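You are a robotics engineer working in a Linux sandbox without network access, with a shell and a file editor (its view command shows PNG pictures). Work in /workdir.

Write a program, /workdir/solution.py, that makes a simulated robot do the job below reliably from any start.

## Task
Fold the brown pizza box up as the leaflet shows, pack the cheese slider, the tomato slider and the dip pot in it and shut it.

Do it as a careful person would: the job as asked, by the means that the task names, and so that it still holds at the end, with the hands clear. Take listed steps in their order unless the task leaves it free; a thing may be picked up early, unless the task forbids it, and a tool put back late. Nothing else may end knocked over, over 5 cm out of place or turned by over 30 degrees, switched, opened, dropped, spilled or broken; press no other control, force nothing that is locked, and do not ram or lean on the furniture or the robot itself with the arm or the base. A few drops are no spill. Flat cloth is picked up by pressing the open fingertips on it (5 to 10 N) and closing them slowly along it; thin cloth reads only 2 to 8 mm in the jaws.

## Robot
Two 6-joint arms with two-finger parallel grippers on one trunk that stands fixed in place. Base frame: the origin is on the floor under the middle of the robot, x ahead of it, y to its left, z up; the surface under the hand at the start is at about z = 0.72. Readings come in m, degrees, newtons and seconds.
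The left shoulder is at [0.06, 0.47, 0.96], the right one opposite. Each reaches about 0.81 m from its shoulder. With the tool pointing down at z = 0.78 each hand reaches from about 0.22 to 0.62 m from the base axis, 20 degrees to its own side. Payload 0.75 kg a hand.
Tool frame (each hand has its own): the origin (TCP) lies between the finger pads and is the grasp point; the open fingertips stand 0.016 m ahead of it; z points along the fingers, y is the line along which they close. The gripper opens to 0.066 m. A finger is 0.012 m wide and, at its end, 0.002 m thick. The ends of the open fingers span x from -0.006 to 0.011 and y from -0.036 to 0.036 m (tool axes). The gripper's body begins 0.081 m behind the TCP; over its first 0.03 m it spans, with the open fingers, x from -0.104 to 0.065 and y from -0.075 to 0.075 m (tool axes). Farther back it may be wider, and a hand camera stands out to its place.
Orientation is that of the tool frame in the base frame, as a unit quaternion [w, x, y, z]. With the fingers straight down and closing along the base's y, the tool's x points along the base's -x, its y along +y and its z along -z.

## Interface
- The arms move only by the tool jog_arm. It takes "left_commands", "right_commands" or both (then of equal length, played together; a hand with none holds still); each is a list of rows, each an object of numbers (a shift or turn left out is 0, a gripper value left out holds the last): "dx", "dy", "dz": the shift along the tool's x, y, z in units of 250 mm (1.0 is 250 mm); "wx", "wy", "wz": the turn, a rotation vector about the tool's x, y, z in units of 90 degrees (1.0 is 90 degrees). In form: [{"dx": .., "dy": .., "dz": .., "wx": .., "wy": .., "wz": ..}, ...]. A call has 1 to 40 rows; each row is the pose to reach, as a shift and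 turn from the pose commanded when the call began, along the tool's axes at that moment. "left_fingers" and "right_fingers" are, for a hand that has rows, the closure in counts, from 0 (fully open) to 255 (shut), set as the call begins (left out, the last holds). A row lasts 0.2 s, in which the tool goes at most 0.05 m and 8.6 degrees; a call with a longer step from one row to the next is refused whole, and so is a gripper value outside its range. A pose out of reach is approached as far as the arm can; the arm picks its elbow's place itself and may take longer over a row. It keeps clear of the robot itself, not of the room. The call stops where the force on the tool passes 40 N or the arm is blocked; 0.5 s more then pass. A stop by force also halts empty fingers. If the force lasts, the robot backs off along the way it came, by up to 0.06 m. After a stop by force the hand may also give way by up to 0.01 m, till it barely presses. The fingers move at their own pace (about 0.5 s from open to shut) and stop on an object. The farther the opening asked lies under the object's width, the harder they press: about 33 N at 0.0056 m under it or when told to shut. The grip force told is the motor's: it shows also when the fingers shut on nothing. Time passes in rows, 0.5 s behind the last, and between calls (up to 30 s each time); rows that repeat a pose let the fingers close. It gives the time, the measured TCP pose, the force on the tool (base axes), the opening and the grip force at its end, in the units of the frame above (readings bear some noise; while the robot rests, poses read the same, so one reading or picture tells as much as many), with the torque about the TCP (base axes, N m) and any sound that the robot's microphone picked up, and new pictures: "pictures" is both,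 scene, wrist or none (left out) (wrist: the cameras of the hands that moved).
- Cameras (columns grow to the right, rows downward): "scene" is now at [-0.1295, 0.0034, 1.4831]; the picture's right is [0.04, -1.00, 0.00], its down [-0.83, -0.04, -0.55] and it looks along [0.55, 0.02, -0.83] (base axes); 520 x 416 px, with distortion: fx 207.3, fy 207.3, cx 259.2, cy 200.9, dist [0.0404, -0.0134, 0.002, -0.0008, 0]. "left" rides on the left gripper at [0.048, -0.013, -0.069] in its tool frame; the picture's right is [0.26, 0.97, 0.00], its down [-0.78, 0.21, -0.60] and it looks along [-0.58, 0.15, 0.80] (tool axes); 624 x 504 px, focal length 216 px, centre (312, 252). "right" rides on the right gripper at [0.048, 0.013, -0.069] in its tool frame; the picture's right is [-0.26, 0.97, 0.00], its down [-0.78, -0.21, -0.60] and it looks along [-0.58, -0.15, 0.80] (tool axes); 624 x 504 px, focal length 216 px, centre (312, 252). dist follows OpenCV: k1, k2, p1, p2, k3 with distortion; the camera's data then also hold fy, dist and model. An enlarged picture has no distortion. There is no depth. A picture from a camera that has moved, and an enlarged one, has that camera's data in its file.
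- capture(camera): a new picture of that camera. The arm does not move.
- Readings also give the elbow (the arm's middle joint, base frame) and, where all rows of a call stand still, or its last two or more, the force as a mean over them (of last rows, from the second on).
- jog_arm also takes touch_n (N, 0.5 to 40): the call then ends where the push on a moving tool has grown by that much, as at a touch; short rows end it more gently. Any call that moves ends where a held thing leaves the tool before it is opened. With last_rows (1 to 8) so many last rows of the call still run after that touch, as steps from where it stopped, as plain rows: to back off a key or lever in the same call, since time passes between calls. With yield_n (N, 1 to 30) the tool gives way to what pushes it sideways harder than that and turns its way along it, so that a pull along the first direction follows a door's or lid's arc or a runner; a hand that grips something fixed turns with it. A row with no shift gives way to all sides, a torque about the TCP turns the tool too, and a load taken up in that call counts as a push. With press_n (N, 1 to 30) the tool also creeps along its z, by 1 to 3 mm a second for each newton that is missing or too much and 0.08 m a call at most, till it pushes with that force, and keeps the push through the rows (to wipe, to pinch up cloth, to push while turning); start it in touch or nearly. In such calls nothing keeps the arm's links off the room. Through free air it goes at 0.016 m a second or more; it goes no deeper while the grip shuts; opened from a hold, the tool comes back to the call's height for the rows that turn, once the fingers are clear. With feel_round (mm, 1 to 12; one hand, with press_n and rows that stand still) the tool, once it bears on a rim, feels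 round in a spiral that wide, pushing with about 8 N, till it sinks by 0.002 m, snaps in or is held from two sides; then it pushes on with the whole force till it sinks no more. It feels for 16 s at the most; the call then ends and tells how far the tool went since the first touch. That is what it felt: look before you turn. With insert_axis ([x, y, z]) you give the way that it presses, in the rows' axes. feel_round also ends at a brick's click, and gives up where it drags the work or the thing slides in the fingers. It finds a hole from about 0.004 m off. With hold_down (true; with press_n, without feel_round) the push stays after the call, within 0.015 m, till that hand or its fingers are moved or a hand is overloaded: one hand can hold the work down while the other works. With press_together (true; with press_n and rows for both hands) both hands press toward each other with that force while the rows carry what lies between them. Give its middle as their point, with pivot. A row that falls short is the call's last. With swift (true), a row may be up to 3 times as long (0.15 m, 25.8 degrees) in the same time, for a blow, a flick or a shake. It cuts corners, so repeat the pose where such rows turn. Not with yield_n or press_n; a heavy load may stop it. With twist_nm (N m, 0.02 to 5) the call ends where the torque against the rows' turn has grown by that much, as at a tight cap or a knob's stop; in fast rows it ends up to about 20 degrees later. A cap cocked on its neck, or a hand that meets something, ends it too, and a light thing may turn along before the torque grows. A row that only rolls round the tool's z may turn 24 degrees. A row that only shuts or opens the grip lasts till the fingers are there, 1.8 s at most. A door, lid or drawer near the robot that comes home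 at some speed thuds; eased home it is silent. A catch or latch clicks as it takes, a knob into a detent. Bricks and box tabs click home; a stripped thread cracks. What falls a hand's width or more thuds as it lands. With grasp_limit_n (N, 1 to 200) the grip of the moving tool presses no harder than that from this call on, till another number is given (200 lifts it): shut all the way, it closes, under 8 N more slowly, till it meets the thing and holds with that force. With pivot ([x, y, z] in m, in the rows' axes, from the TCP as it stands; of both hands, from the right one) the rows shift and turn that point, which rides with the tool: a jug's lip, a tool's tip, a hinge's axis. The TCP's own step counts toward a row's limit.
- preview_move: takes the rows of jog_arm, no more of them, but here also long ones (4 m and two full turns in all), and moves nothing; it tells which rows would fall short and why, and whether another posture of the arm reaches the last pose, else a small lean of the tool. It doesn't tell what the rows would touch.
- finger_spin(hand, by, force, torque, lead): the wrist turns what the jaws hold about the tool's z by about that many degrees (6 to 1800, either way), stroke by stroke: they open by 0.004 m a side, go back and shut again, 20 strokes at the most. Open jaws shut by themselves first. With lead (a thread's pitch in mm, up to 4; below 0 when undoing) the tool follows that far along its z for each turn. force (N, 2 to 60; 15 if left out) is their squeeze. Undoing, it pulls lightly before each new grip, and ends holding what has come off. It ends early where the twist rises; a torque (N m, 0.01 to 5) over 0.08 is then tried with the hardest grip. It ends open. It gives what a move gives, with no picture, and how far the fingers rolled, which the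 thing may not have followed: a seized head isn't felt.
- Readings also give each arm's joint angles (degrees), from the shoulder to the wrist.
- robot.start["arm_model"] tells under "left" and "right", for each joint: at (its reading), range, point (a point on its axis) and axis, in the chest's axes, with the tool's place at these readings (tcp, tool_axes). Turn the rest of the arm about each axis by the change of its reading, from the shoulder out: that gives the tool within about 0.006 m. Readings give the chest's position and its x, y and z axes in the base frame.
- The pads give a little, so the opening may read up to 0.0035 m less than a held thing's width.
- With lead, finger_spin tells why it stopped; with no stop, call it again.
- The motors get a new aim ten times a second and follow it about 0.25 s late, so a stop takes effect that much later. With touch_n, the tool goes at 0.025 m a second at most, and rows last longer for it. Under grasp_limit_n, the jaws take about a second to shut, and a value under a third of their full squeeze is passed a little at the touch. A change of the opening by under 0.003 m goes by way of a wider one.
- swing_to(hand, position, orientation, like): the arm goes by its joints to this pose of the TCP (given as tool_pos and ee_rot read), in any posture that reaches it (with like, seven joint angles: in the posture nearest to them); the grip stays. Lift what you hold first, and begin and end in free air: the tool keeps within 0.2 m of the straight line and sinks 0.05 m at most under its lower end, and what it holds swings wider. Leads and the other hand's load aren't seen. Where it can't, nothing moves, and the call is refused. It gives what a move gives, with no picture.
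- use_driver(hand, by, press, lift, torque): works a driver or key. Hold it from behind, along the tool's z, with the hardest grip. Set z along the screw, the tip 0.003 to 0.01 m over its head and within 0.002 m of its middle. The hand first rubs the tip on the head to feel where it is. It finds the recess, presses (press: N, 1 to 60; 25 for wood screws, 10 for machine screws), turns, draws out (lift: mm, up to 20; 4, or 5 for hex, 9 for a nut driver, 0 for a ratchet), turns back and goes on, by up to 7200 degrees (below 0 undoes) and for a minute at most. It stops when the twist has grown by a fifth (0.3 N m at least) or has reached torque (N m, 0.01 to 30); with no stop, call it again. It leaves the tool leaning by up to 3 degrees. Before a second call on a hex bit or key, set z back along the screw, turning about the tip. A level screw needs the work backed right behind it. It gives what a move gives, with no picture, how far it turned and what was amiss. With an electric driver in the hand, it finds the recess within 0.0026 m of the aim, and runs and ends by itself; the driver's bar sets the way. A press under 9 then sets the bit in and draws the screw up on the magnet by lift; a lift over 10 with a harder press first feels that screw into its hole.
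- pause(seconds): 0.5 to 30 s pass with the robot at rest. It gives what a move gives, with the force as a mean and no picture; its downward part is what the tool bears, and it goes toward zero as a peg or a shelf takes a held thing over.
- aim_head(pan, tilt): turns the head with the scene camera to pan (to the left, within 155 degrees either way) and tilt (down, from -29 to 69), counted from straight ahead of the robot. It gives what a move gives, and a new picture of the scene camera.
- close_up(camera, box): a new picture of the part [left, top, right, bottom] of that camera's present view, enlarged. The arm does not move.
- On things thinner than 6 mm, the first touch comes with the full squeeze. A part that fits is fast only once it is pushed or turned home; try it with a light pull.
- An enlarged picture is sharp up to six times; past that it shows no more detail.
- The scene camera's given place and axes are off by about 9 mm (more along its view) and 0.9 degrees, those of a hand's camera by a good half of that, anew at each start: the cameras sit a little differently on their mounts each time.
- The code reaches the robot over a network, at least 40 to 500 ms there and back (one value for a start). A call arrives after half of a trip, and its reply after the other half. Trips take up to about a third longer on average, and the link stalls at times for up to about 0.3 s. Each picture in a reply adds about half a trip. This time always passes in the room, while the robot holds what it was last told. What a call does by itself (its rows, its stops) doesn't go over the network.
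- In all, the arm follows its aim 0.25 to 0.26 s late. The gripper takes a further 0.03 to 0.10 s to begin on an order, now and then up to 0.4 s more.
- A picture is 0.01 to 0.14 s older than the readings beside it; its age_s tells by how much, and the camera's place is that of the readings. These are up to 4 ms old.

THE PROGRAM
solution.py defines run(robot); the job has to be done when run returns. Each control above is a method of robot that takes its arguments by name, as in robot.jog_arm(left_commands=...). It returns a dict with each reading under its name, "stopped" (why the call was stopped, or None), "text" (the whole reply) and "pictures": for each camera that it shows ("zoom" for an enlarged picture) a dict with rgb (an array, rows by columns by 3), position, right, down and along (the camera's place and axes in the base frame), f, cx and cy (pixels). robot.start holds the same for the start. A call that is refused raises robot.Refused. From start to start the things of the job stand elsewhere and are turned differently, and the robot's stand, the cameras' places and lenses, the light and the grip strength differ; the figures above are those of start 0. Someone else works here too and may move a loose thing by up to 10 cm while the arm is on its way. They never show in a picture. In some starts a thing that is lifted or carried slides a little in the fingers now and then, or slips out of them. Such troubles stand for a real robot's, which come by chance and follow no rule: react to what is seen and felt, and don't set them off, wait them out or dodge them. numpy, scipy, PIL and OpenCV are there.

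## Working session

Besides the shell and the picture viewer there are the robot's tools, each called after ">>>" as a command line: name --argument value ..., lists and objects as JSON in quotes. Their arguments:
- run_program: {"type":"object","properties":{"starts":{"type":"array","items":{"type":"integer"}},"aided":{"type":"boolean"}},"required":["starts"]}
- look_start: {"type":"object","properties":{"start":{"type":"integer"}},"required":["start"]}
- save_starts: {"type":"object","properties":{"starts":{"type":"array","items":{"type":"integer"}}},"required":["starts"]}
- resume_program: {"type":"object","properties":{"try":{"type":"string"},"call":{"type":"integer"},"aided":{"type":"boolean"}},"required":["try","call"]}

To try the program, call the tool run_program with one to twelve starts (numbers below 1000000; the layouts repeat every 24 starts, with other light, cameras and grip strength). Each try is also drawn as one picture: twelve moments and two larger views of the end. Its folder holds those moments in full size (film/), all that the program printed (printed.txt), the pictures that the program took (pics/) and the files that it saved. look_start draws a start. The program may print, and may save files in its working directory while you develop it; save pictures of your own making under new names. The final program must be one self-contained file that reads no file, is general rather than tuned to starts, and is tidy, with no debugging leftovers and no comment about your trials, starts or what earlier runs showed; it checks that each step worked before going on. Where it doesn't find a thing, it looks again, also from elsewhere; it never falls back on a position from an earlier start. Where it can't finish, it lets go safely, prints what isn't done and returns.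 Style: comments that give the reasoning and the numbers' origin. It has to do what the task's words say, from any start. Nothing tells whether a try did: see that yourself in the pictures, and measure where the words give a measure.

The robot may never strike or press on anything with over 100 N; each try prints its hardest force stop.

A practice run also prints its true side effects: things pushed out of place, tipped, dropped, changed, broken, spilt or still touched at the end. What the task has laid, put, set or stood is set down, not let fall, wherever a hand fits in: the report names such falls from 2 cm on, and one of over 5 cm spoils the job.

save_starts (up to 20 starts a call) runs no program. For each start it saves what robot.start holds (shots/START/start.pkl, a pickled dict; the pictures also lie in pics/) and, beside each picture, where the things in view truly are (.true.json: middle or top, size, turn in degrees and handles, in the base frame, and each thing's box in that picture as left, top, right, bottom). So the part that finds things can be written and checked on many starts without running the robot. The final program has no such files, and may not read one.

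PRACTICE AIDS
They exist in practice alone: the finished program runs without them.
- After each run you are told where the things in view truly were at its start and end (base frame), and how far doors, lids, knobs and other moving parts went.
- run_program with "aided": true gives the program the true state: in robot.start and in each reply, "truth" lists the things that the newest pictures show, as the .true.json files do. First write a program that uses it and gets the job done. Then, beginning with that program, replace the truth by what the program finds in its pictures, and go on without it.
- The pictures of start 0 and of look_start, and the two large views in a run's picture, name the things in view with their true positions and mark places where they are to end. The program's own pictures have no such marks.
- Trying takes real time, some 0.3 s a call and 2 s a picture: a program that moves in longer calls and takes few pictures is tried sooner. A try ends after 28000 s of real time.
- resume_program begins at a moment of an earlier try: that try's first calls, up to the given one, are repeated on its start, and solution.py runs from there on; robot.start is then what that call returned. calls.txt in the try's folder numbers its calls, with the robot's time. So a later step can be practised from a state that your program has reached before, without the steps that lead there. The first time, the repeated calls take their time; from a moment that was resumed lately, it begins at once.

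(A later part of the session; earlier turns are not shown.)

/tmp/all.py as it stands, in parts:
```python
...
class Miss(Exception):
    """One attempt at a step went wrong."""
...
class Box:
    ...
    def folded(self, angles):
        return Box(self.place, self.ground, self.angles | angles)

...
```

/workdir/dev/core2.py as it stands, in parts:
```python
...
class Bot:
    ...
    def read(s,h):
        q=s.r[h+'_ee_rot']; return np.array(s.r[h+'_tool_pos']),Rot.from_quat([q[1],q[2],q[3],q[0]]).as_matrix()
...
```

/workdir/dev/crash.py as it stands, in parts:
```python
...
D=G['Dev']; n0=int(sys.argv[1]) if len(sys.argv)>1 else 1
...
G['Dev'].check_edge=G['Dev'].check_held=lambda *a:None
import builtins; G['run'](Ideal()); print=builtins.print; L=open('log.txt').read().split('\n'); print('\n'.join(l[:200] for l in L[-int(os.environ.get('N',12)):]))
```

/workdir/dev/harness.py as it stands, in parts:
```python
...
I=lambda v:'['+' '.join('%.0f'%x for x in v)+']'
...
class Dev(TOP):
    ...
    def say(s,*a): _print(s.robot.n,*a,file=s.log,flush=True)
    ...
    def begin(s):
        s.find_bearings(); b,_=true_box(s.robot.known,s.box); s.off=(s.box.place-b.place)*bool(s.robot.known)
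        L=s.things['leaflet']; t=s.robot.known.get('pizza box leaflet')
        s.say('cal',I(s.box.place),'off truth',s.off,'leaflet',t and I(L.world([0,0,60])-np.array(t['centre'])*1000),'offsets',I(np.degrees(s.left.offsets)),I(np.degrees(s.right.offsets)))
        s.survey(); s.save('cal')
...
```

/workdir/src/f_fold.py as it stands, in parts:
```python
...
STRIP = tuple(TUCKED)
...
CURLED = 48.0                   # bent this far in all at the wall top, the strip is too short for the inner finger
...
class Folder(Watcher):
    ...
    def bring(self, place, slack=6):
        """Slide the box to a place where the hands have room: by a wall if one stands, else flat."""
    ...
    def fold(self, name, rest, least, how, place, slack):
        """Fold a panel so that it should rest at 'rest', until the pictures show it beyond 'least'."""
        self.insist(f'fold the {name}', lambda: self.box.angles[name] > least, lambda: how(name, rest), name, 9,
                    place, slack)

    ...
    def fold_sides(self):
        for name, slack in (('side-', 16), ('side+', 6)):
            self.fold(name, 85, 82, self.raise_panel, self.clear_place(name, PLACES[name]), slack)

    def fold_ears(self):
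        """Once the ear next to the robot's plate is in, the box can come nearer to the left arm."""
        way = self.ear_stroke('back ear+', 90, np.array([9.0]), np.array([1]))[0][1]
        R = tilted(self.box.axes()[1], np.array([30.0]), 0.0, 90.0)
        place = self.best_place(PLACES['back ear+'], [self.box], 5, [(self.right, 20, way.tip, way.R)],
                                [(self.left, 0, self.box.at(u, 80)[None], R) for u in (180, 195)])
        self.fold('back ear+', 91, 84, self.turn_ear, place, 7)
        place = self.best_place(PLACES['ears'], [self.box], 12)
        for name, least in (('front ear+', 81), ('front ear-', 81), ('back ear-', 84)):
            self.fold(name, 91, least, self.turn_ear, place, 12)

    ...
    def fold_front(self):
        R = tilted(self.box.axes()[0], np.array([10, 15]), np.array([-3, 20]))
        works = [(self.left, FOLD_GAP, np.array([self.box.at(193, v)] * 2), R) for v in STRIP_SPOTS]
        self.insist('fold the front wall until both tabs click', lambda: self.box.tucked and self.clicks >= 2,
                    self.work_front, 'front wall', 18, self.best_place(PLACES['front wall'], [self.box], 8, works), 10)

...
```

```bash
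cd /workdir; python3 - <<'E'
p='src/f_fold.py'; s=open(p).read()
a="""        self.fold('back ear+', 91, 84, self.turn_ear, place, 7)
"""
assert s.count(a)==1
s=s.replace(a,"""        self.bring(place, 7)
        self.look('back ear+')      # under the plate it was out of sight, and it may have been bent there
"""+a)
open(p,'w').write(s)
E
cat > dev/t2.py <<'E'
def test(d):
    global CURLED
    d.begin(); d.fold_sides(); d.fold_ears()
    mode=int(abs(d.robot.start['left_wrist_force'][0]*10)+abs(d.robot.start['right_wrist_force'][1]*10)+abs(d.box.place[0]*7))%3
    mode=globals().get('MODE',mode); d.say('MODE',mode); count=[0]; seat=d.seat_tabs; tuck=d.tuck_strip
    def seat_tabs(*a):
        if count[0]<=mode: raise Miss('sabotage')
        return seat(*a)
    def tuck_strip():
        global CURLED
        count[0]+=1; CURLED=999 if count[0]==2==mode else 48; d.say('TUCK',count[0],I([d.box.angles[k] for k in STRIP]))
        try: tuck()
        finally: CURLED=48
    d.seat_tabs=seat_tabs; d.tuck_strip=tuck_strip
    d.fold_front()
E
python3 dev/mk.py dev/t2.py; cat > /tmp/c2.py <<'E'
import re
s=open('/workdir/dev/crash.py').read()
s=s.replace("import builtins;","""G['MODE']=1
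seq=[(51,48,48),(18,50,50),(5,30,30)]
lk=D.look
def look(s,panel=None,before=None):
    lk(s,panel,before)
    if panel=='front wall' and s.box.tucked and seq: s.box=s.box.folded(dict(zip(STRIP,seq.pop(0))))
D.look=look
import builtins;""")
exec(s)
E
for n in 17 19; do N=400 OMP_NUM_THREADS=1 python3 /tmp/c2.py $n | awk '/MODE/{f=1} f' | grep -v " tip \[" | tail -32; done
```

```text
215 MODE 1
215 STEP fold the front wall until both tabs click
215 hold 31 right
228    L [] [ 314.1 -201.    49.7] b S+=85 FE+=87 BE+=87 S-=85 FE-=87 BE-=87
228 team apart 31: l 13 at [193 82] z [-24 -28] | r 28 at [-59 62] z [-25 30]
245    L [] [ 314.1 -201.    49.7] b FW=47 WT=8 S+=85 FE+=87 BE+=87 S-=85 FE-=87 BE-=87
245 TUCK 1 [47 8 8]
245 team apart 49: l 21 at [196 50] z [-7 -34] | r 28 at [-30 -40] z [5 10]
268 miss Trouble on the way to fold the front wall until both tabs click: sabotage
274    L [] [ 314.1 -201.    49.7] b FW=90 WT=75 S+=85 FE+=87 BE+=87 S-=85 FE-=87 BE-=87
274 TUCK 2 [51 48 48]
274 team apart 31: l 18 at [128 56] z [-7 -34] | r 30 at [-45 -40] z [-0 -7]
308    L [] [ 314.1 -201.    49.7] b FW=90 WT=75 S+=85 FE+=87 BE+=87 S-=85 FE-=87 BE-=87
308 TUCK 3 [18 50 50]
308 team apart 57: l 15 at [150 55] z [-7 -34] | r 30 at [-45 -40] z [2 4]
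343    L [] [ 314.1 -201.    49.7] b FW=90 WT=75 S+=85 FE+=87 BE+=87 S-=85 FE-=87 BE-=87
343 TUCK 4 [5 30 30]
343 team apart 29: l -6 at [160 57] z [-6 -47] | r 30 at [-60 20] z [-5 15]
381    L [] [ 314.1 -201.    49.7] b FW=90 WT=75 S+=85 FE+=87 BE+=87 S-=85 FE-=87 BE-=87
381 hold 31 right
397    L [] [ 314.1 -201.    49.7] b FW=90 WT=75 S+=85 FE+=87 BE+=87 S-=85 FE-=87 BE-=87
397 STATE 397 t=808
397 END t=808 cpu 23

215 MODE 1
215 STEP fold the front wall until both tabs click
215 hold 31 right
228    L [] [ 312.  -158.9   57.7] b S+=85 FE+=87 BE+=87 S-=85 FE-=87 BE-=87
228 team apart 36: l 10 at [193 82] z [-20 -29] | r 27 at [-39 62] z [-4 43]
245    L [] [ 312.  -158.9   57.7] b FW=47 WT=8 S+=85 FE+=87 BE+=87 S-=85 FE-=87 BE-=87
245 TUCK 1 [47 8 8]
245 team apart 50: l 23 at [196 50] z [-7 -34] | r 27 at [-30 -40] z [6 9]
264 miss Trouble on the way to fold the front wall until both tabs click: sabotage
270    L [] [ 312.  -158.9   57.7] b FW=90 WT=75 S+=85 FE+=87 BE+=87 S-=85 FE-=87 BE-=87
270 TUCK 2 [51 48 48]
270 team apart 32: l 22 at [128 56] z [-7 -34] | r 30 at [-45 -40] z [-1 -7]
304    L [] [ 312.  -158.9   57.7] b FW=90 WT=75 S+=85 FE+=87 BE+=87 S-=85 FE-=87 BE-=87
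304 TUCK 3 [18 50 50]
304 team apart 60: l 19 at [150 55] z [-7 -34] | r 31 at [-45 -40] z [2 4]
338    L [] [ 312.  -158.9   57.7] b FW=90 WT=75 S+=85 FE+=87 BE+=87 S-=85 FE-=87 BE-=87
338 TUCK 4 [5 30 30]
338 team apart 30: l 11 at [160 57] z [-6 -47] | r 30 at [-60 20] z [-4 16]
377    L [] [ 312.  -158.9   57.7] b FW=90 WT=75 S+=85 FE+=87 BE+=87 S-=85 FE-=87 BE-=87
377 hold 31 right
394    L [] [ 312.  -158.9   57.7] b FW=90 WT=75 S+=85 FE+=87 BE+=87 S-=85 FE-=87 BE-=87
394 STATE 394 t=788
394 END t=788 cpu 23
```

>>> run_program --starts '[89,91,85,113,115,96,97,103,105,92,94,119]' --aided true

```text
start 89: the program ran to its end; ended at 583 s after 261 calls; force stops 2, the hardest at 42 N; side effects: none; picture: runs/058_start89/film.png
truly, at the start (base frame, m): brown pizza box middle [0.284, -0.236, 0.721], turned 104.0 degrees; cheese slider middle [0.489, 0.07, 0.745], turned -109.0 degrees; brown pizza box inside top [0.282, -0.236, 0.723], turned 104.0 degrees; tomato slider middle [0.572, 0.041, 0.745], turned -69.0 degrees; dip pot middle [0.406, 0.098, 0.738], turned -109.0 degrees; brown pizza box front wall middle [0.4, -0.208, 0.721], turned to -0.0 degrees (shut 90.0, open 0.0); brown pizza box wall top middle [0.43, -0.201, 0.721], turned to -0.0 degrees (shut 90.0, open 0.0); brown pizza box inner wall middle [0.459, -0.194, 0.721], turned to -0.0 degrees (shut 90.0, open 0.0); brown pizza box left front ear middle [0.427, -0.329, 0.721], turned to -0.0 degrees (shut 90.0, open 0.0); brown pizza box left side middle [0.313, -0.357, 0.721], turned to 0.0 degrees (shut 90.0, open 0.0); brown pizza box right front ear middle [0.369, -0.088, 0.721], turned to -0.0 degrees (shut 90.0, open 0.0); order tray middle [0.489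, 0.07, 0.724], turned -109.0 degrees; brown pizza box right side middle [0.255, -0.115, 0.721], turned to 0.0 degrees (shut 90.0, open 0.0); yellow t-shirt middle [0.675, -0.29, 0.764], its own corners (two of the hem, then the upper outer ends) [[0.614, -0.362, 0.723], [0.669, -0.269, 0.722], [0.708, -0.438, 0.732], [0.584, -0.296, 0.721]], the middle of its top edge [0.775, -0.235, 0.724], 12% lying open; pizza box leaflet middle [0.473, -0.544, 0.853], turned -132.0 degrees
truly, at the end (base frame, m): brown pizza box middle [0.31, -0.207, 0.721], turned 142.0 degrees; cheese slider middle [0.489, 0.07, 0.745], turned -109.0 degrees; brown pizza box inside top [0.309, -0.209, 0.723], turned 142.0 degrees; tomato slider middle [0.572, 0.041, 0.745], turned -69.0 degrees; dip pot middle [0.406, 0.098, 0.738], turned -109.0 degrees; brown pizza box right front ear middle [0.312, -0.094, 0.751], turned to 85.5 degrees (shut 90.0, open 0.0); brown pizza box right side middle [0.233, -0.147, 0.749], turned to 86.8 degrees (shut 90.0, open 0.0); brown pizza box left side middle [0.387, -0.268, 0.749], turned to 86.7 degrees (shut 90.0, open 0.0); brown pizza box front wall middle [0.384, -0.114, 0.722], turned to 0.2 degrees (shut 90.0, open 0.0); brown pizza box left front ear middle [0.42, -0.179, 0.751], turned to 85.0 degrees (shut 90.0, open 0.0); brown pizza box wall top middle [0.403, -0.089, 0.722], turned to -0.5 degrees (shut 90.0, open 0.0); brown pizza box left back ear middle [0.309, -0.32, 0.751], turned to 87.7 degrees (shut 90.0, open 0.0); brown pizza box inner wall middle [0.421, -0.065, 0.722], turned to 0.1 degrees (shut 90.0, open 0.0); brown pizza box right back ear middle [0.2, -0.236, 0.751], turned to 85.6 degrees (shut 90.0, open 0.0); brown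 pizza box back wall middle [0.236, -0.301, 0.722], turned to 0.1 degrees (shut 90.0, open 0.0); order tray middle [0.489, 0.07, 0.724], turned -109.0 degrees
truly, parts that move: brown pizza box front wall turns from 90 (shut) to 0 (open) degrees: -0 at the start, -2 to 0.5 on the way, 0.2 at the end; brown pizza box wall top turns from 90 (shut) to 0 (open) degrees: -0 at the start, -0.6 to 0.6 on the way, -0.5 at the end; brown pizza box inner wall turns from 90 (shut) to 0 (open) degrees: -0 at the start, -0 to 1 on the way, 0.1 at the end; brown pizza box left front ear turns from 90 (shut) to 0 (open) degrees: -0 at the start, -29.1 to 154.7 on the way, 85 at the end; brown pizza box left side turns from 90 (shut) to 0 (open) degrees: 0 at the start, -0.1 to 147.2 on the way, 86.7 at the end; brown pizza box right front ear turns from 90 (shut) to 0 (open) degrees: -0 at the start, -27.1 to 155.5 on the way, 85.5 at the end; brown pizza box right side turns from 90 (shut) to 0 (open) degrees: 0 at the start, -0.1 to 146 on the way, 86.8 at the end; brown pizza box back wall turns from 90 (shut) to 0 (open) degrees: -0 at the start, -0.5 to 0.2 on the way, 0.1 at the end

start 91: the program ran to its end; ended at 652 s after 279 calls; force stops 0; side effects: none; picture: runs/058_start91/film.png
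truly, at the start (base frame, m): brown pizza box middle [0.352, -0.226, 0.721], turned 101.0 degrees; cheese slider middle [0.491, 0.144, 0.745], turned -32.0 degrees; brown pizza box inside top [0.35, -0.226, 0.723], turned 101.0 degrees; tomato slider middle [0.537, 0.219, 0.745], turned 8.0 degrees; dip pot middle [0.445, 0.069, 0.738], turned -32.0 degrees; brown pizza box right side middle [0.329, -0.104, 0.721], turned to 0.0 degrees (shut 90.0, open 0.0); brown pizza box front wall middle [0.469, -0.204, 0.721], turned to -0.0 degrees (shut 90.0, open 0.0); brown pizza box wall top middle [0.5, -0.198, 0.721], turned to 0.0 degrees (shut 90.0, open 0.0); brown pizza box right front ear middle [0.444, -0.082, 0.721], turned to -0.0 degrees (shut 90.0, open 0.0); brown pizza box back wall middle [0.235, -0.248, 0.721], turned to -0.0 degrees (shut 90.0, open 0.0); brown pizza box left side middle [0.375, -0.348, 0.721], turned to 0.0 degrees (shut 90.0, open 0.0); brown pizza box inner wall middle [0.529, -0.192, 0.721], turned to 0.0 degrees (shut 90.0, open 0.0); brown pizza box right back ear middle [0.213, -0.126, 0.721], turned to 0.0 degrees (shut 90.0, open 0.0); order tray middle [0.491, 0.144, 0.724], turned -32.0 degrees; brown pizza box left front ear middle [0.491, -0.326, 0.721], turned to -0.0 degrees (shut 90.0, open 0.0); brown pizza box left back ear middle [0.259, -0.37, 0.721], turned to 0.0 degrees (shut 90.0, open 0.0)
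truly, at the end (base frame, m): brown pizza box middle [0.308, -0.156, 0.722], turned 145.0 degrees; cheese slider middle [0.474, 0.161, 0.745], turned -41.0 degrees; brown pizza box inside top [0.308, -0.157, 0.723], turned 145.0 degrees; tomato slider middle [0.532, 0.228, 0.745], turned -1.0 degrees; dip pot middle [0.416, 0.095, 0.738], turned -41.0 degrees; brown pizza box right front ear middle [0.304, -0.042, 0.751], turned to 85.8 degrees (shut 90.0, open 0.0); brown pizza box inner wall middle [0.412, -0.008, 0.723], turned to 0.5 degrees (shut 90.0, open 0.0); brown pizza box wall top middle [0.395, -0.033, 0.722], turned to 0.2 degrees (shut 90.0, open 0.0); brown pizza box front wall middle [0.377, -0.058, 0.722], turned to 0.8 degrees (shut 90.0, open 0.0); order tray middle [0.473, 0.162, 0.724], turned -41.0 degrees; brown pizza box left front ear middle [0.417, -0.122, 0.75], turned to 86.1 degrees (shut 90.0, open 0.0); brown pizza box right side middle [0.228, -0.099, 0.749], turned to 85.6 degrees (shut 90.0, open 0.0); brown pizza box left side middle [0.389, -0.212, 0.749], turned to 87.1 degrees (shut 90.0, open 0.0); brown pizza box right back ear middle [0.2, -0.19, 0.751], turned to 86.9 degrees (shut 90.0, open 0.0); brown pizza box left back ear middle [0.314, -0.268, 0.75], turned to 89.4 degrees (shut 90.0, open 0.0); brown pizza box back wall middle [0.24, -0.254, 0.722], turned to -0.0 degrees (shut 90.0, open 0.0)
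truly, parts that move: brown pizza box right side turns from 90 (shut) to 0 (open) degrees: 0 at the start, -0.1 to 148.6 on the way, 85.6 at the end; brown pizza box front wall turns from 90 (shut) to 0 (open) degrees: -0 at the start, -0.9 to 0.8 on the way, 0.8 at the end; brown pizza box wall top turns from 90 (shut) to 0 (open) degrees: 0 at the start, -0.4 to 0.2 on the way, 0.2 at the end; brown pizza box right front ear turns from 90 (shut) to 0 (open) degrees: -0 at the start, -35.5 to 156.7 on the way, 85.8 at the end; brown pizza box back wall turns from 90 (shut) to 0 (open) degrees: -0 at the start, -0.5 to 0.5 on the way, -0 at the end; brown pizza box left side turns from 90 (shut) to 0 (open) degrees: 0 at the start, 0 to 149 on the way, 87.1 at the end; brown pizza box inner wall turns from 90 (shut) to 0 (open) degrees: 0 at the start, -0.1 to 0.8 on the way, 0.5 at the end; brown pizza box right back ear turns from 90 (shut) to 0 (open) degrees: 0 at the start, -35.4 to 156.6 on the way, 86.9 at the end

start 85: the program ran to its end; ended at 555 s after 245 calls; force stops 1, the hardest at 42 N; side effects: none; picture: runs/058_start85/film.png
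truly, at the start (base frame, m): brown pizza box middle [0.405, -0.178, 0.721], turned 127.0 degrees; cheese slider middle [0.607, 0.176, 0.745], turned -29.0 degrees; brown pizza box inside top [0.404, -0.179, 0.723], turned 127.0 degrees; tomato slider middle [0.65, 0.253, 0.745], turned 11.0 degrees; dip pot middle [0.564, 0.099, 0.738], turned -29.0 degrees; brown pizza box right side middle [0.331, -0.079, 0.721], turned to 0.0 degrees (shut 90.0, open 0.0); brown pizza box right back ear middle [0.237, -0.149, 0.721], turned to 0.0 degrees (shut 90.0, open 0.0); order tray middle [0.607, 0.176, 0.724], turned -29.0 degrees; brown pizza box back wall middle [0.309, -0.25, 0.721], turned to -0.0 degrees (shut 90.0, open 0.0); brown pizza box right front ear middle [0.425, -0.009, 0.721], turned to -0.0 degrees (shut 90.0, open 0.0); brown pizza box front wall middle [0.501, -0.107, 0.721], turned to -0.0 degrees (shut 90.0, open 0.0); brown pizza box right lid wing middle [0.147, -0.229, 0.721], turned to 0.0 degrees (shut 90.0, open 0.0); brown pizza box left side middle [0.479, -0.278, 0.721], turned to 0.0 degrees (shut 90.0, open 0.0); brown pizza box wall top middle [0.525, -0.089, 0.721], turned to -0.0 degrees (shut 90.0, open 0.0); brown pizza box lid middle [0.218, -0.318, 0.721], turned to 0.0 degrees (shut 90.0, open 0.0); brown pizza box left back ear middle [0.385, -0.348, 0.721], turned to 0.0 degrees (shut 90.0, open 0.0)
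truly, at the end (base frame, m): brown pizza box middle [0.313, -0.179, 0.721], turned 138.0 degrees; cheese slider middle [0.607, 0.176, 0.745], turned -29.0 degrees; brown pizza box inside top [0.312, -0.18, 0.723], turned 138.0 degrees; tomato slider middle [0.65, 0.253, 0.745], turned 11.0 degrees; dip pot middle [0.564, 0.099, 0.738], turned -29.0 degrees; brown pizza box right front ear middle [0.323, -0.065, 0.751], turned to 85.0 degrees (shut 90.0, open 0.0); brown pizza box wall top middle [0.414, -0.068, 0.722], turned to 1.2 degrees (shut 90.0, open 0.0); brown pizza box inner wall middle [0.435, -0.046, 0.723], turned to 0.9 degrees (shut 90.0, open 0.0); brown pizza box front wall middle [0.394, -0.091, 0.722], turned to 0.4 degrees (shut 90.0, open 0.0); brown pizza box right side middle [0.24, -0.112, 0.749], turned to 85.9 degrees (shut 90.0, open 0.0); brown pizza box left front ear middle [0.425, -0.158, 0.751], turned to 84.9 degrees (shut 90.0, open 0.0); brown pizza box right back ear middle [0.201, -0.199, 0.751], turned to 84.6 degrees (shut 90.0, open 0.0); brown pizza box left back ear middle [0.304, -0.291, 0.751], turned to 88.1 degrees (shut 90.0, open 0.0); brown pizza box left side middle [0.385, -0.245, 0.749], turned to 86.8 degrees (shut 90.0, open 0.0); brown pizza box back wall middle [0.233, -0.267, 0.722], turned to 0.1 degrees (shut 90.0, open 0.0); brown pizza box lid middle [0.156, -0.351, 0.722], turned to -0.2 degrees (shut 90.0, open 0.0)
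truly, parts that move: brown pizza box right side turns from 90 (shut) to 0 (open) degrees: 0 at the start, -0.1 to 150.4 on the way, 85.9 at the end; brown pizza box right back ear turns from 90 (shut) to 0 (open) degrees: 0 at the start, -42.8 to 154.7 on the way, 84.6 at the end; brown pizza box back wall turns from 90 (shut) to 0 (open) degrees: -0 at the start, -0.2 to 0.3 on the way, 0.1 at the end; brown pizza box right front ear turns from 90 (shut) to 0 (open) degrees: -0 at the start, -42.9 to 155 on the way, 85 at the end; brown pizza box front wall turns from 90 (shut) to 0 (open) degrees: -0 at the start, -1 to 0.6 on the way, 0.4 at the end; brown pizza box right lid wing turns from 90 (shut) to 0 (open) degrees: 0 at the start, 0 to 0.3 on the way, 0.3 at the end; brown pizza box left side turns from 90 (shut) to 0 (open) degrees: 0 at the start, 0 to 146.3 on the way, 86.8 at the end; brown pizza box wall top turns from 90 (shut) to 0 (open) degrees: -0 at the start, -0.2 to 1.2 on the way, 1.2 at the end

start 113: the program ran to its end; ended at 648 s after 282 calls; force stops 0; side effects: none; picture: runs/058_start113/film.png
truly, at the start (base frame, m): brown pizza box middle [0.284, -0.236, 0.721], turned 104.0 degrees; cheese slider middle [0.489, 0.07, 0.745], turned -109.0 degrees; brown pizza box inside top [0.282, -0.236, 0.723], turned 104.0 degrees; tomato slider middle [0.572, 0.041, 0.745], turned -69.0 degrees; dip pot middle [0.406, 0.098, 0.738], turned -109.0 degrees; brown pizza box left front ear middle [0.427, -0.329, 0.721], turned to -0.0 degrees (shut 90.0, open 0.0); brown pizza box wall top middle [0.43, -0.201, 0.721], turned to -0.0 degrees (shut 90.0, open 0.0); brown pizza box front wall middle [0.4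, -0.208, 0.721], turned to -0.0 degrees (shut 90.0, open 0.0); brown pizza box inner wall middle [0.459, -0.194, 0.721], turned to -0.0 degrees (shut 90.0, open 0.0); order tray middle [0.489, 0.07, 0.724], turned -109.0 degrees; brown pizza box right front ear middle [0.369, -0.088, 0.721], turned to -0.0 degrees (shut 90.0, open 0.0); pizza box leaflet middle [0.473, -0.544, 0.853], turned -132.0 degrees; brown pizza box left side middle [0.313, -0.357, 0.721], turned to 0.0 degrees (shut 90.0, open 0.0); yellow t-shirt middle [0.675, -0.29, 0.764], its own corners (two of the hem, then the upper outer ends) [[0.614, -0.362, 0.723], [0.669, -0.269, 0.722], [0.708, -0.438, 0.732], [0.584, -0.296, 0.721]], the middle of its top edge [0.775, -0.235, 0.724], 12% lying open; brown pizza box right side middle [0.255, -0.115, 0.721], turned to 0.0 degrees (shut 90.0, open 0.0)
truly, at the end (base frame, m): brown pizza box middle [0.311, -0.202, 0.721], turned 142.0 degrees; cheese slider middle [0.489, 0.07, 0.745], turned -109.0 degrees; brown pizza box inside top [0.31, -0.203, 0.723], turned 142.0 degrees; tomato slider middle [0.572, 0.041, 0.745], turned -69.0 degrees; dip pot middle [0.406, 0.098, 0.738], turned -109.0 degrees; brown pizza box inner wall middle [0.395, -0.093, 0.796], turned to 10.5 degrees (shut 90.0, open 0.0); brown pizza box wall top middle [0.389, -0.101, 0.768], turned to 10.4 degrees (shut 90.0, open 0.0); brown pizza box right front ear middle [0.309, -0.09, 0.752], turned to 92.2 degrees (shut 90.0, open 0.0); brown pizza box front wall middle [0.378, -0.116, 0.743], turned to 51.5 degrees (shut 90.0, open 0.0); brown pizza box left front ear middle [0.419, -0.176, 0.751], turned to 92.6 degrees (shut 90.0, open 0.0); brown pizza box right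 side middle [0.233, -0.141, 0.749], turned to 84.6 degrees (shut 90.0, open 0.0); brown pizza box left back ear middle [0.31, -0.316, 0.751], turned to 85.8 degrees (shut 90.0, open 0.0); brown pizza box left side middle [0.389, -0.262, 0.749], turned to 85.4 degrees (shut 90.0, open 0.0); brown pizza box right back ear middle [0.201, -0.229, 0.752], turned to 88.9 degrees (shut 90.0, open 0.0); order tray middle [0.489, 0.07, 0.724], turned -109.0 degrees; brown pizza box back wall middle [0.238, -0.296, 0.722], turned to 0.1 degrees (shut 90.0, open 0.0)
truly, parts that move: brown pizza box left front ear turns from 90 (shut) to 0 (open) degrees: -0 at the start, -26.9 to 154.6 on the way, 92.6 at the end; brown pizza box wall top turns from 90 (shut) to 0 (open) degrees: -0 at the start, -0.5 to 15.6 on the way, 10.4 at the end; brown pizza box front wall turns from 90 (shut) to 0 (open) degrees: -0 at the start, -1.9 to 91.1 on the way, 51.5 at the end; brown pizza box inner wall turns from 90 (shut) to 0 (open) degrees: -0 at the start, -0 to 12.3 on the way, 10.5 at the end; brown pizza box right front ear turns from 90 (shut) to 0 (open) degrees: -0 at the start, -28.5 to 153.9 on the way, 92.2 at the end; brown pizza box left side turns from 90 (shut) to 0 (open) degrees: 0 at the start, -0.1 to 146 on the way, 85.4 at the end; brown pizza box right side turns from 90 (shut) to 0 (open) degrees: 0 at the start, -0.1 to 147.1 on the way, 84.6 at the end; brown pizza box back wall turns from 90 (shut) to 0 (open) degrees: -0 at the start, -0.7 to 0.3 on the way, 0.1 at the end

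start 115: the program ran to its end; ended at 701 s after 308 calls; force stops 0; side effects: none; picture: runs/058_start115/film.png
truly, at the start (base frame, m): brown pizza box middle [0.352, -0.226, 0.721], turned 101.0 degrees; cheese slider middle [0.491, 0.144, 0.745], turned -32.0 degrees; brown pizza box inside top [0.35, -0.226, 0.723], turned 101.0 degrees; tomato slider middle [0.537, 0.219, 0.745], turned 8.0 degrees; dip pot middle [0.445, 0.069, 0.738], turned -32.0 degrees; order tray middle [0.491, 0.144, 0.724], turned -32.0 degrees; brown pizza box right side middle [0.329, -0.104, 0.721], turned to 0.0 degrees (shut 90.0, open 0.0); brown pizza box right front ear middle [0.444, -0.082, 0.721], turned to -0.0 degrees (shut 90.0, open 0.0); brown pizza box right back ear middle [0.213, -0.126, 0.721], turned to 0.0 degrees (shut 90.0, open 0.0); brown pizza box back wall middle [0.235, -0.248, 0.721], turned to -0.0 degrees (shut 90.0, open 0.0); brown pizza box front wall middle [0.469, -0.204, 0.721], turned to -0.0 degrees (shut 90.0, open 0.0); brown pizza box wall top middle [0.5, -0.198, 0.721], turned to 0.0 degrees (shut 90.0, open 0.0); brown pizza box inner wall middle [0.529, -0.192, 0.721], turned to 0.0 degrees (shut 90.0, open 0.0); brown pizza box right lid wing middle [0.098, -0.158, 0.721], turned to 0.0 degrees (shut 90.0, open 0.0); brown pizza box left side middle [0.375, -0.348, 0.721], turned to 0.0 degrees (shut 90.0, open 0.0); brown pizza box lid middle [0.123, -0.269, 0.721], turned to 0.0 degrees (shut 90.0, open 0.0)
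truly, at the end (base frame, m): brown pizza box middle [0.307, -0.198, 0.721], turned 139.0 degrees; cheese slider middle [0.481, 0.155, 0.745], turned -37.0 degrees; brown pizza box inside top [0.306, -0.2, 0.723], turned 139.0 degrees; tomato slider middle [0.534, 0.225, 0.745], turned 3.0 degrees; dip pot middle [0.428, 0.085, 0.738], turned -37.0 degrees; brown pizza box inner wall middle [0.395, -0.097, 0.797], turned to 10.4 degrees (shut 90.0, open 0.0); brown pizza box wall top middle [0.391, -0.102, 0.768], turned to 17.1 degrees (shut 90.0, open 0.0); brown pizza box right front ear middle [0.313, -0.087, 0.75], turned to 90.1 degrees (shut 90.0, open 0.0); brown pizza box front wall middle [0.379, -0.116, 0.743], turned to 51.2 degrees (shut 90.0, open 0.0); brown pizza box right back ear middle [0.198, -0.221, 0.75], turned to 88.8 degrees (shut 90.0, open 0.0); brown pizza box left front ear middle [0.417, -0.177, 0.751], turned to 90.2 degrees (shut 90.0, open 0.0); brown pizza box right side middle [0.234, -0.135, 0.749], turned to 87.9 degrees (shut 90.0, open 0.0); brown pizza box left back ear middle [0.301, -0.311, 0.751], turned to 87.6 degrees (shut 90.0, open 0.0); brown pizza box back wall middle [0.229, -0.289, 0.722], turned to 0.1 degrees (shut 90.0, open 0.0); brown pizza box left side middle [0.381, -0.263, 0.749], turned to 86.7 degrees (shut 90.0, open 0.0); brown pizza box lid middle [0.154, -0.375, 0.722], turned to -0.2 degrees (shut 90.0, open 0.0)
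truly, parts that move: brown pizza box right side turns from 90 (shut) to 0 (open) degrees: 0 at the start, -0.1 to 147.1 on the way, 87.9 at the end; brown pizza box right front ear turns from 90 (shut) to 0 (open) degrees: -0 at the start, -28.6 to 155.7 on the way, 90.1 at the end; brown pizza box right back ear turns from 90 (shut) to 0 (open) degrees: 0 at the start, -28.6 to 155.9 on the way, 88.8 at the end; brown pizza box back wall turns from 90 (shut) to 0 (open) degrees: -0 at the start, -0.9 to 0.4 on the way, 0.1 at the end; brown pizza box front wall turns from 90 (shut) to 0 (open) degrees: -0 at the start, -2 to 90.5 on the way, 51.2 at the end; brown pizza box wall top turns from 90 (shut) to 0 (open) degrees: 0 at the start, -0.3 to 26.3 on the way, 17.1 at the end; brown pizza box inner wall turns from 90 (shut) to 0 (open) degrees: 0 at the start, 0 to 13.1 on the way, 10.4 at the end; brown pizza box right lid wing turns from 90 (shut) to 0 (open) degrees: 0 at the start, 0 to 0.1 on the way, 0.1 at the end

start 96: the program ran to its end; ended at 677 s after 267 calls; force stops 0; side effects: none; picture: runs/058_start96/film.png
truly, at the start (base frame, m): brown pizza box middle [0.306, -0.246, 0.721], turned 142.0 degrees; cheese slider middle [0.562, -0.011, 0.745], turned 36.0 degrees; brown pizza box inside top [0.305, -0.247, 0.723], turned 142.0 degrees; tomato slider middle [0.51, 0.059, 0.745], turned 76.0 degrees; dip pot middle [0.615, -0.082, 0.738], turned 36.0 degrees; pizza box leaflet middle [0.441, -0.536, 0.853], turned -138.0 degrees; brown pizza box left side middle [0.404, -0.322, 0.721], turned to 0.0 degrees (shut 90.0, open 0.0); brown pizza box right front ear middle [0.282, -0.076, 0.721], turned to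 -0.0 degrees (shut 90.0, open 0.0); brown pizza box left back ear middle [0.331, -0.415, 0.721], turned to 0.0 degrees (shut 90.0, open 0.0); brown pizza box inner wall middle [0.418, -0.104, 0.721], turned to -0.0 degrees (shut 90.0, open 0.0); brown pizza box left front ear middle [0.476, -0.23, 0.721], turned to -0.0 degrees (shut 90.0, open 0.0); brown pizza box wall top middle [0.399, -0.128, 0.721], turned to -0.0 degrees (shut 90.0, open 0.0); brown pizza box front wall middle [0.38, -0.152, 0.721], turned to -0.0 degrees (shut 90.0, open 0.0); order tray middle [0.562, -0.011, 0.724], turned 36.0 degrees; brown pizza box back wall middle [0.232, -0.339, 0.721], turned to -0.0 degrees (shut 90.0, open 0.0); yellow t-shirt middle [0.675, -0.29, 0.764], its own corners (two of the hem, then the upper outer ends) [[0.614, -0.362, 0.723], [0.669, -0.269, 0.722], [0.708, -0.438, 0.732], [0.584, -0.296, 0.721]], the middle of its top edge [0.775, -0.235, 0.724], 12% lying open
truly, at the end (base frame, m): brown pizza box middle [0.322, -0.184, 0.721], turned 136.0 degrees; cheese slider middle [0.562, -0.011, 0.745], turned 36.0 degrees; brown pizza box inside top [0.321, -0.186, 0.723], turned 136.0 degrees; tomato slider middle [0.51, 0.059, 0.745], turned 76.0 degrees; dip pot middle [0.615, -0.082, 0.738], turned 36.0 degrees; brown pizza box inner wall middle [0.421, -0.081, 0.794], turned to 2.0 degrees (shut 90.0, open 0.0); brown pizza box wall top middle [0.411, -0.092, 0.767], turned to 7.0 degrees (shut 90.0, open 0.0); brown pizza box right front ear middle [0.331, -0.073, 0.752], turned to 92.8 degrees (shut 90.0, open 0.0); brown pizza box front wall middle [0.398, -0.106, 0.743], turned to 51.3 degrees (shut 90.0, open 0.0); brown pizza box left front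 ear middle [0.432, -0.17, 0.751], turned to 93.5 degrees (shut 90.0, open 0.0); brown pizza box left side middle [0.393, -0.253, 0.749], turned to 85.7 degrees (shut 90.0, open 0.0); brown pizza box left back ear middle [0.311, -0.297, 0.751], turned to 88.6 degrees (shut 90.0, open 0.0); brown pizza box right side middle [0.25, -0.115, 0.749], turned to 83.6 degrees (shut 90.0, open 0.0); order tray middle [0.562, -0.011, 0.724], turned 36.0 degrees; brown pizza box right back ear middle [0.209, -0.201, 0.752], turned to 85.8 degrees (shut 90.0, open 0.0); brown pizza box back wall middle [0.24, -0.271, 0.722], turned to 0.1 degrees (shut 90.0, open 0.0)
truly, parts that move: brown pizza box left side turns from 90 (shut) to 0 (open) degrees: 0 at the start, 0 to 147.6 on the way, 85.7 at the end; brown pizza box right front ear turns from 90 (shut) to 0 (open) degrees: -0 at the start, -27.9 to 155 on the way, 92.8 at the end; brown pizza box left back ear turns from 90 (shut) to 0 (open) degrees: 0 at the start, -27.7 to 157.1 on the way, 88.6 at the end; brown pizza box inner wall turns from 90 (shut) to 0 (open) degrees: -0 at the start, -0 to 12.1 on the way, 2 at the end; brown pizza box left front ear turns from 90 (shut) to 0 (open) degrees: -0 at the start, -27.3 to 156.1 on the way, 93.5 at the end; brown pizza box wall top turns from 90 (shut) to 0 (open) degrees: -0 at the start, -0.5 to 12.7 on the way, 7 at the end; brown pizza box front wall turns from 90 (shut) to 0 (open) degrees: -0 at the start, -1.8 to 91.1 on the way, 51.3 at the end; brown pizza box back wall turns from 90 (shut) to 0 (open) degrees: -0 at the start, -1.1 to 0.3 on the way, 0.1 at the end

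start 97: the program ran to its end; ended at 639 s after 281 calls; force stops 1, the hardest at 40 N; side effects: none; picture: runs/058_start97/film.png
truly, at the start (base frame, m): brown pizza box middle [0.288, -0.219, 0.721], turned 149.0 degrees; cheese slider middle [0.539, 0.097, 0.745], turned 143.0 degrees; brown pizza box inside top [0.287, -0.221, 0.723], turned 149.0 degrees; tomato slider middle [0.487, 0.027, 0.745], turned -177.0 degrees; dip pot middle [0.592, 0.168, 0.738], turned 143.0 degrees; brown pizza box left side middle [0.394, -0.284, 0.721], turned to 0.0 degrees (shut 90.0, open 0.0); brown pizza box front wall middle [0.35, -0.118, 0.721], turned to -0.0 degrees (shut 90.0, open 0.0); brown pizza box left front ear middle [0.455, -0.184, 0.721], turned to -0.0 degrees (shut 90.0, open 0.0); brown pizza box wall top middle [0.366, -0.091, 0.721], turned to -0.0 degrees (shut 90.0, open 0.0); brown pizza box inner wall middle [0.382, -0.065, 0.721], turned to -0.0 degrees (shut 90.0, open 0.0); brown pizza box back wall middle [0.226, -0.321, 0.721], turned to -0.0 degrees (shut 90.0, open 0.0); brown pizza box left back ear middle [0.333, -0.384, 0.721], turned to 0.0 degrees (shut 90.0, open 0.0); brown pizza box right side middle [0.182, -0.155, 0.721], turned to 0.0 degrees (shut 90.0, open 0.0); brown pizza box right front ear middle [0.243, -0.055, 0.721], turned to -0.0 degrees (shut 90.0, open 0.0); pizza box leaflet middle [0.407, -0.51, 0.853], turned -131.0 degrees; order tray middle [0.539, 0.097, 0.724], turned 143.0 degrees
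truly, at the end (base frame, m): brown pizza box middle [0.314, -0.18, 0.721], turned 138.0 degrees; cheese slider middle [0.539, 0.097, 0.745], turned 143.0 degrees; brown pizza box inside top [0.313, -0.182, 0.723], turned 138.0 degrees; tomato slider middle [0.487, 0.027, 0.745], turned -177.0 degrees; dip pot middle [0.592, 0.168, 0.738], turned 143.0 degrees; brown pizza box inner wall middle [0.407, -0.078, 0.796], turned to 5.5 degrees (shut 90.0, open 0.0); brown pizza box wall top middle [0.399, -0.086, 0.768], turned to 12.3 degrees (shut 90.0, open 0.0); brown pizza box right front ear middle [0.32, -0.069, 0.752], turned to 92.9 degrees (shut 90.0, open 0.0); brown pizza box front wall middle [0.387, -0.1, 0.743], turned to 51.4 degrees (shut 90.0, open 0.0); brown pizza box left front ear middle [0.424, -0.163, 0.751], turned to 92.7 degrees (shut 90.0, open 0.0); brown pizza box right side middle [0.24, -0.114, 0.749], turned to 84.6 degrees (shut 90.0, open 0.0); brown pizza box right back ear middle [0.202, -0.2, 0.752], turned to 86.7 degrees (shut 90.0, open 0.0); order tray middle [0.539, 0.097, 0.724], turned 143.0 degrees; brown pizza box left side middle [0.387, -0.247, 0.749], turned to 85.2 degrees (shut 90.0, open 0.0); brown pizza box left back ear middle [0.306, -0.293, 0.751], turned to 88.0 degrees (shut 90.0, open 0.0); brown pizza box back wall middle [0.234, -0.269, 0.722], turned to 0.1 degrees (shut 90.0, open 0.0)
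truly, parts that move: brown pizza box left side turns from 90 (shut) to 0 (open) degrees: 0 at the start, 0 to 145.5 on the way, 85.2 at the end; brown pizza box front wall turns from 90 (shut) to 0 (open) degrees: -0 at the start, -1.2 to 90.9 on the way, 51.4 at the end; brown pizza box left front ear turns from 90 (shut) to 0 (open) degrees: -0 at the start, -25.6 to 154.9 on the way, 92.7 at the end; brown pizza box wall top turns from 90 (shut) to 0 (open) degrees: -0 at the start, -0.4 to 16.7 on the way, 12.3 at the end; brown pizza box inner wall turns from 90 (shut) to 0 (open) degrees: -0 at the start, -0 to 11.6 on the way, 5.5 at the end; brown pizza box back wall turns from 90 (shut) to 0 (open) degrees: -0 at the start, -0.2 to 0.4 on the way, 0.1 at the end; brown pizza box left back ear turns from 90 (shut) to 0 (open) degrees: 0 at the start, -25.5 to 156.6 on the way, 88 at the end; brown pizza box right side turns from 90 (shut) to 0 (open) degrees: 0 at the start, 0 to 151.4 on the way, 84.6 at the end

start 103: the program ran to its end; ended at 658 s after 248 calls; force stops 0; side effects: none; picture: runs/058_start103/film.png
truly, at the start (base frame, m): brown pizza box middle [0.337, -0.239, 0.721], turned 141.0 degrees; cheese slider middle [0.486, 0.049, 0.745], turned 31.0 degrees; brown pizza box inside top [0.336, -0.24, 0.723], turned 141.0 degrees; tomato slider middle [0.441, 0.125, 0.745], turned 71.0 degrees; dip pot middle [0.531, -0.026, 0.738], turned 31.0 degrees; pizza box leaflet middle [0.43, -0.511, 0.853], turned -133.0 degrees; brown pizza box left side middle [0.433, -0.318, 0.721], turned to 0.0 degrees (shut 90.0, open 0.0); brown pizza box right front ear middle [0.316, -0.07, 0.721], turned to -0.0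 degrees (shut 90.0, open 0.0); brown pizza box left front ear middle [0.508, -0.227, 0.721], turned to -0.0 degrees (shut 90.0, open 0.0); order tray middle [0.486, 0.049, 0.724], turned 31.0 degrees; brown pizza box left back ear middle [0.359, -0.409, 0.721], turned to 0.0 degrees (shut 90.0, open 0.0); brown pizza box inner wall middle [0.452, -0.1, 0.721], turned to -0.0 degrees (shut 90.0, open 0.0); brown pizza box wall top middle [0.433, -0.123, 0.721], turned to -0.0 degrees (shut 90.0, open 0.0); brown pizza box front wall middle [0.413, -0.147, 0.721], turned to -0.0 degrees (shut 90.0, open 0.0); yellow t-shirt middle [0.675, -0.29, 0.764], its own corners (two of the hem, then the upper outer ends) [[0.614, -0.362, 0.723], [0.669, -0.269, 0.722], [0.708, -0.438, 0.732], [0.584, -0.296, 0.721]], the middle of its top edge [0.775, -0.235, 0.724], 12% lying open; brown pizza box back wall middle [0.262, -0.331, 0.721], turned to -0.0 degrees (shut 90.0, open 0.0)
truly, at the end (base frame, m): brown pizza box middle [0.32, -0.203, 0.721], turned 141.0 degrees; cheese slider middle [0.492, 0.052, 0.745], turned 34.0 degrees; brown pizza box inside top [0.319, -0.205, 0.723], turned 141.0 degrees; tomato slider middle [0.443, 0.125, 0.745], turned 74.0 degrees; dip pot middle [0.541, -0.021, 0.738], turned 34.0 degrees; brown pizza box inner wall middle [0.405, -0.099, 0.797], turned to 6.0 degrees (shut 90.0, open 0.0); brown pizza box wall top middle [0.4, -0.105, 0.768], turned to 18.2 degrees (shut 90.0, open 0.0); brown pizza box right front ear middle [0.32, -0.092, 0.752], turned to 93.0 degrees (shut 90.0, open 0.0); brown pizza box front wall middle [0.388, -0.119, 0.743], turned to 51.5 degrees (shut 90.0, open 0.0); brown pizza box left side middle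 [0.397, -0.266, 0.749], turned to 84.9 degrees (shut 90.0, open 0.0); brown pizza box left front ear middle [0.428, -0.18, 0.752], turned to 93.8 degrees (shut 90.0, open 0.0); brown pizza box right side middle [0.243, -0.141, 0.749], turned to 84.7 degrees (shut 90.0, open 0.0); brown pizza box left back ear middle [0.317, -0.317, 0.752], turned to 86.3 degrees (shut 90.0, open 0.0); pizza box leaflet middle [0.43, -0.511, 0.853], turned -133.0 degrees; yellow t-shirt middle [0.675, -0.29, 0.764], its own corners (two of the hem, then the upper outer ends) [[0.614, -0.362, 0.723], [0.669, -0.269, 0.722], [0.708, -0.438, 0.732], [0.584, -0.296, 0.721]], the middle of its top edge [0.775, -0.235, 0.724], 12% lying open; order tray middle [0.492, 0.051, 0.724], turned 34.0 degrees
truly, parts that move: brown pizza box left side turns from 90 (shut) to 0 (open) degrees: 0 at the start, 0 to 143.4 on the way, 84.9 at the end; brown pizza box right front ear turns from 90 (shut) to 0 (open) degrees: -0 at the start, -28 to 155.4 on the way, 93 at the end; brown pizza box left front ear turns from 90 (shut) to 0 (open) degrees: -0 at the start, -15.6 to 156.6 on the way, 93.8 at the end; brown pizza box left back ear turns from 90 (shut) to 0 (open) degrees: 0 at the start, -16.1 to 155.7 on the way, 86.3 at the end; brown pizza box inner wall turns from 90 (shut) to 0 (open) degrees: -0 at the start, -0 to 11.5 on the way, 6 at the end; brown pizza box wall top turns from 90 (shut) to 0 (open) degrees: -0 at the start, -0.4 to 26.1 on the way, 18.2 at the end; brown pizza box front wall turns from 90 (shut) to 0 (open) degrees: -0 at the start, -1.9 to 90.9 on the way, 51.5 at the end; brown pizza box back wall turns from 90 (shut) to 0 (open) degrees: -0 at the start, -0.5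 to 0.4 on the way, 0.2 at the end

start 105: the program ran to its end; ended at 753 s after 293 calls; force stops 0; side effects: none; picture: runs/058_start105/film.png
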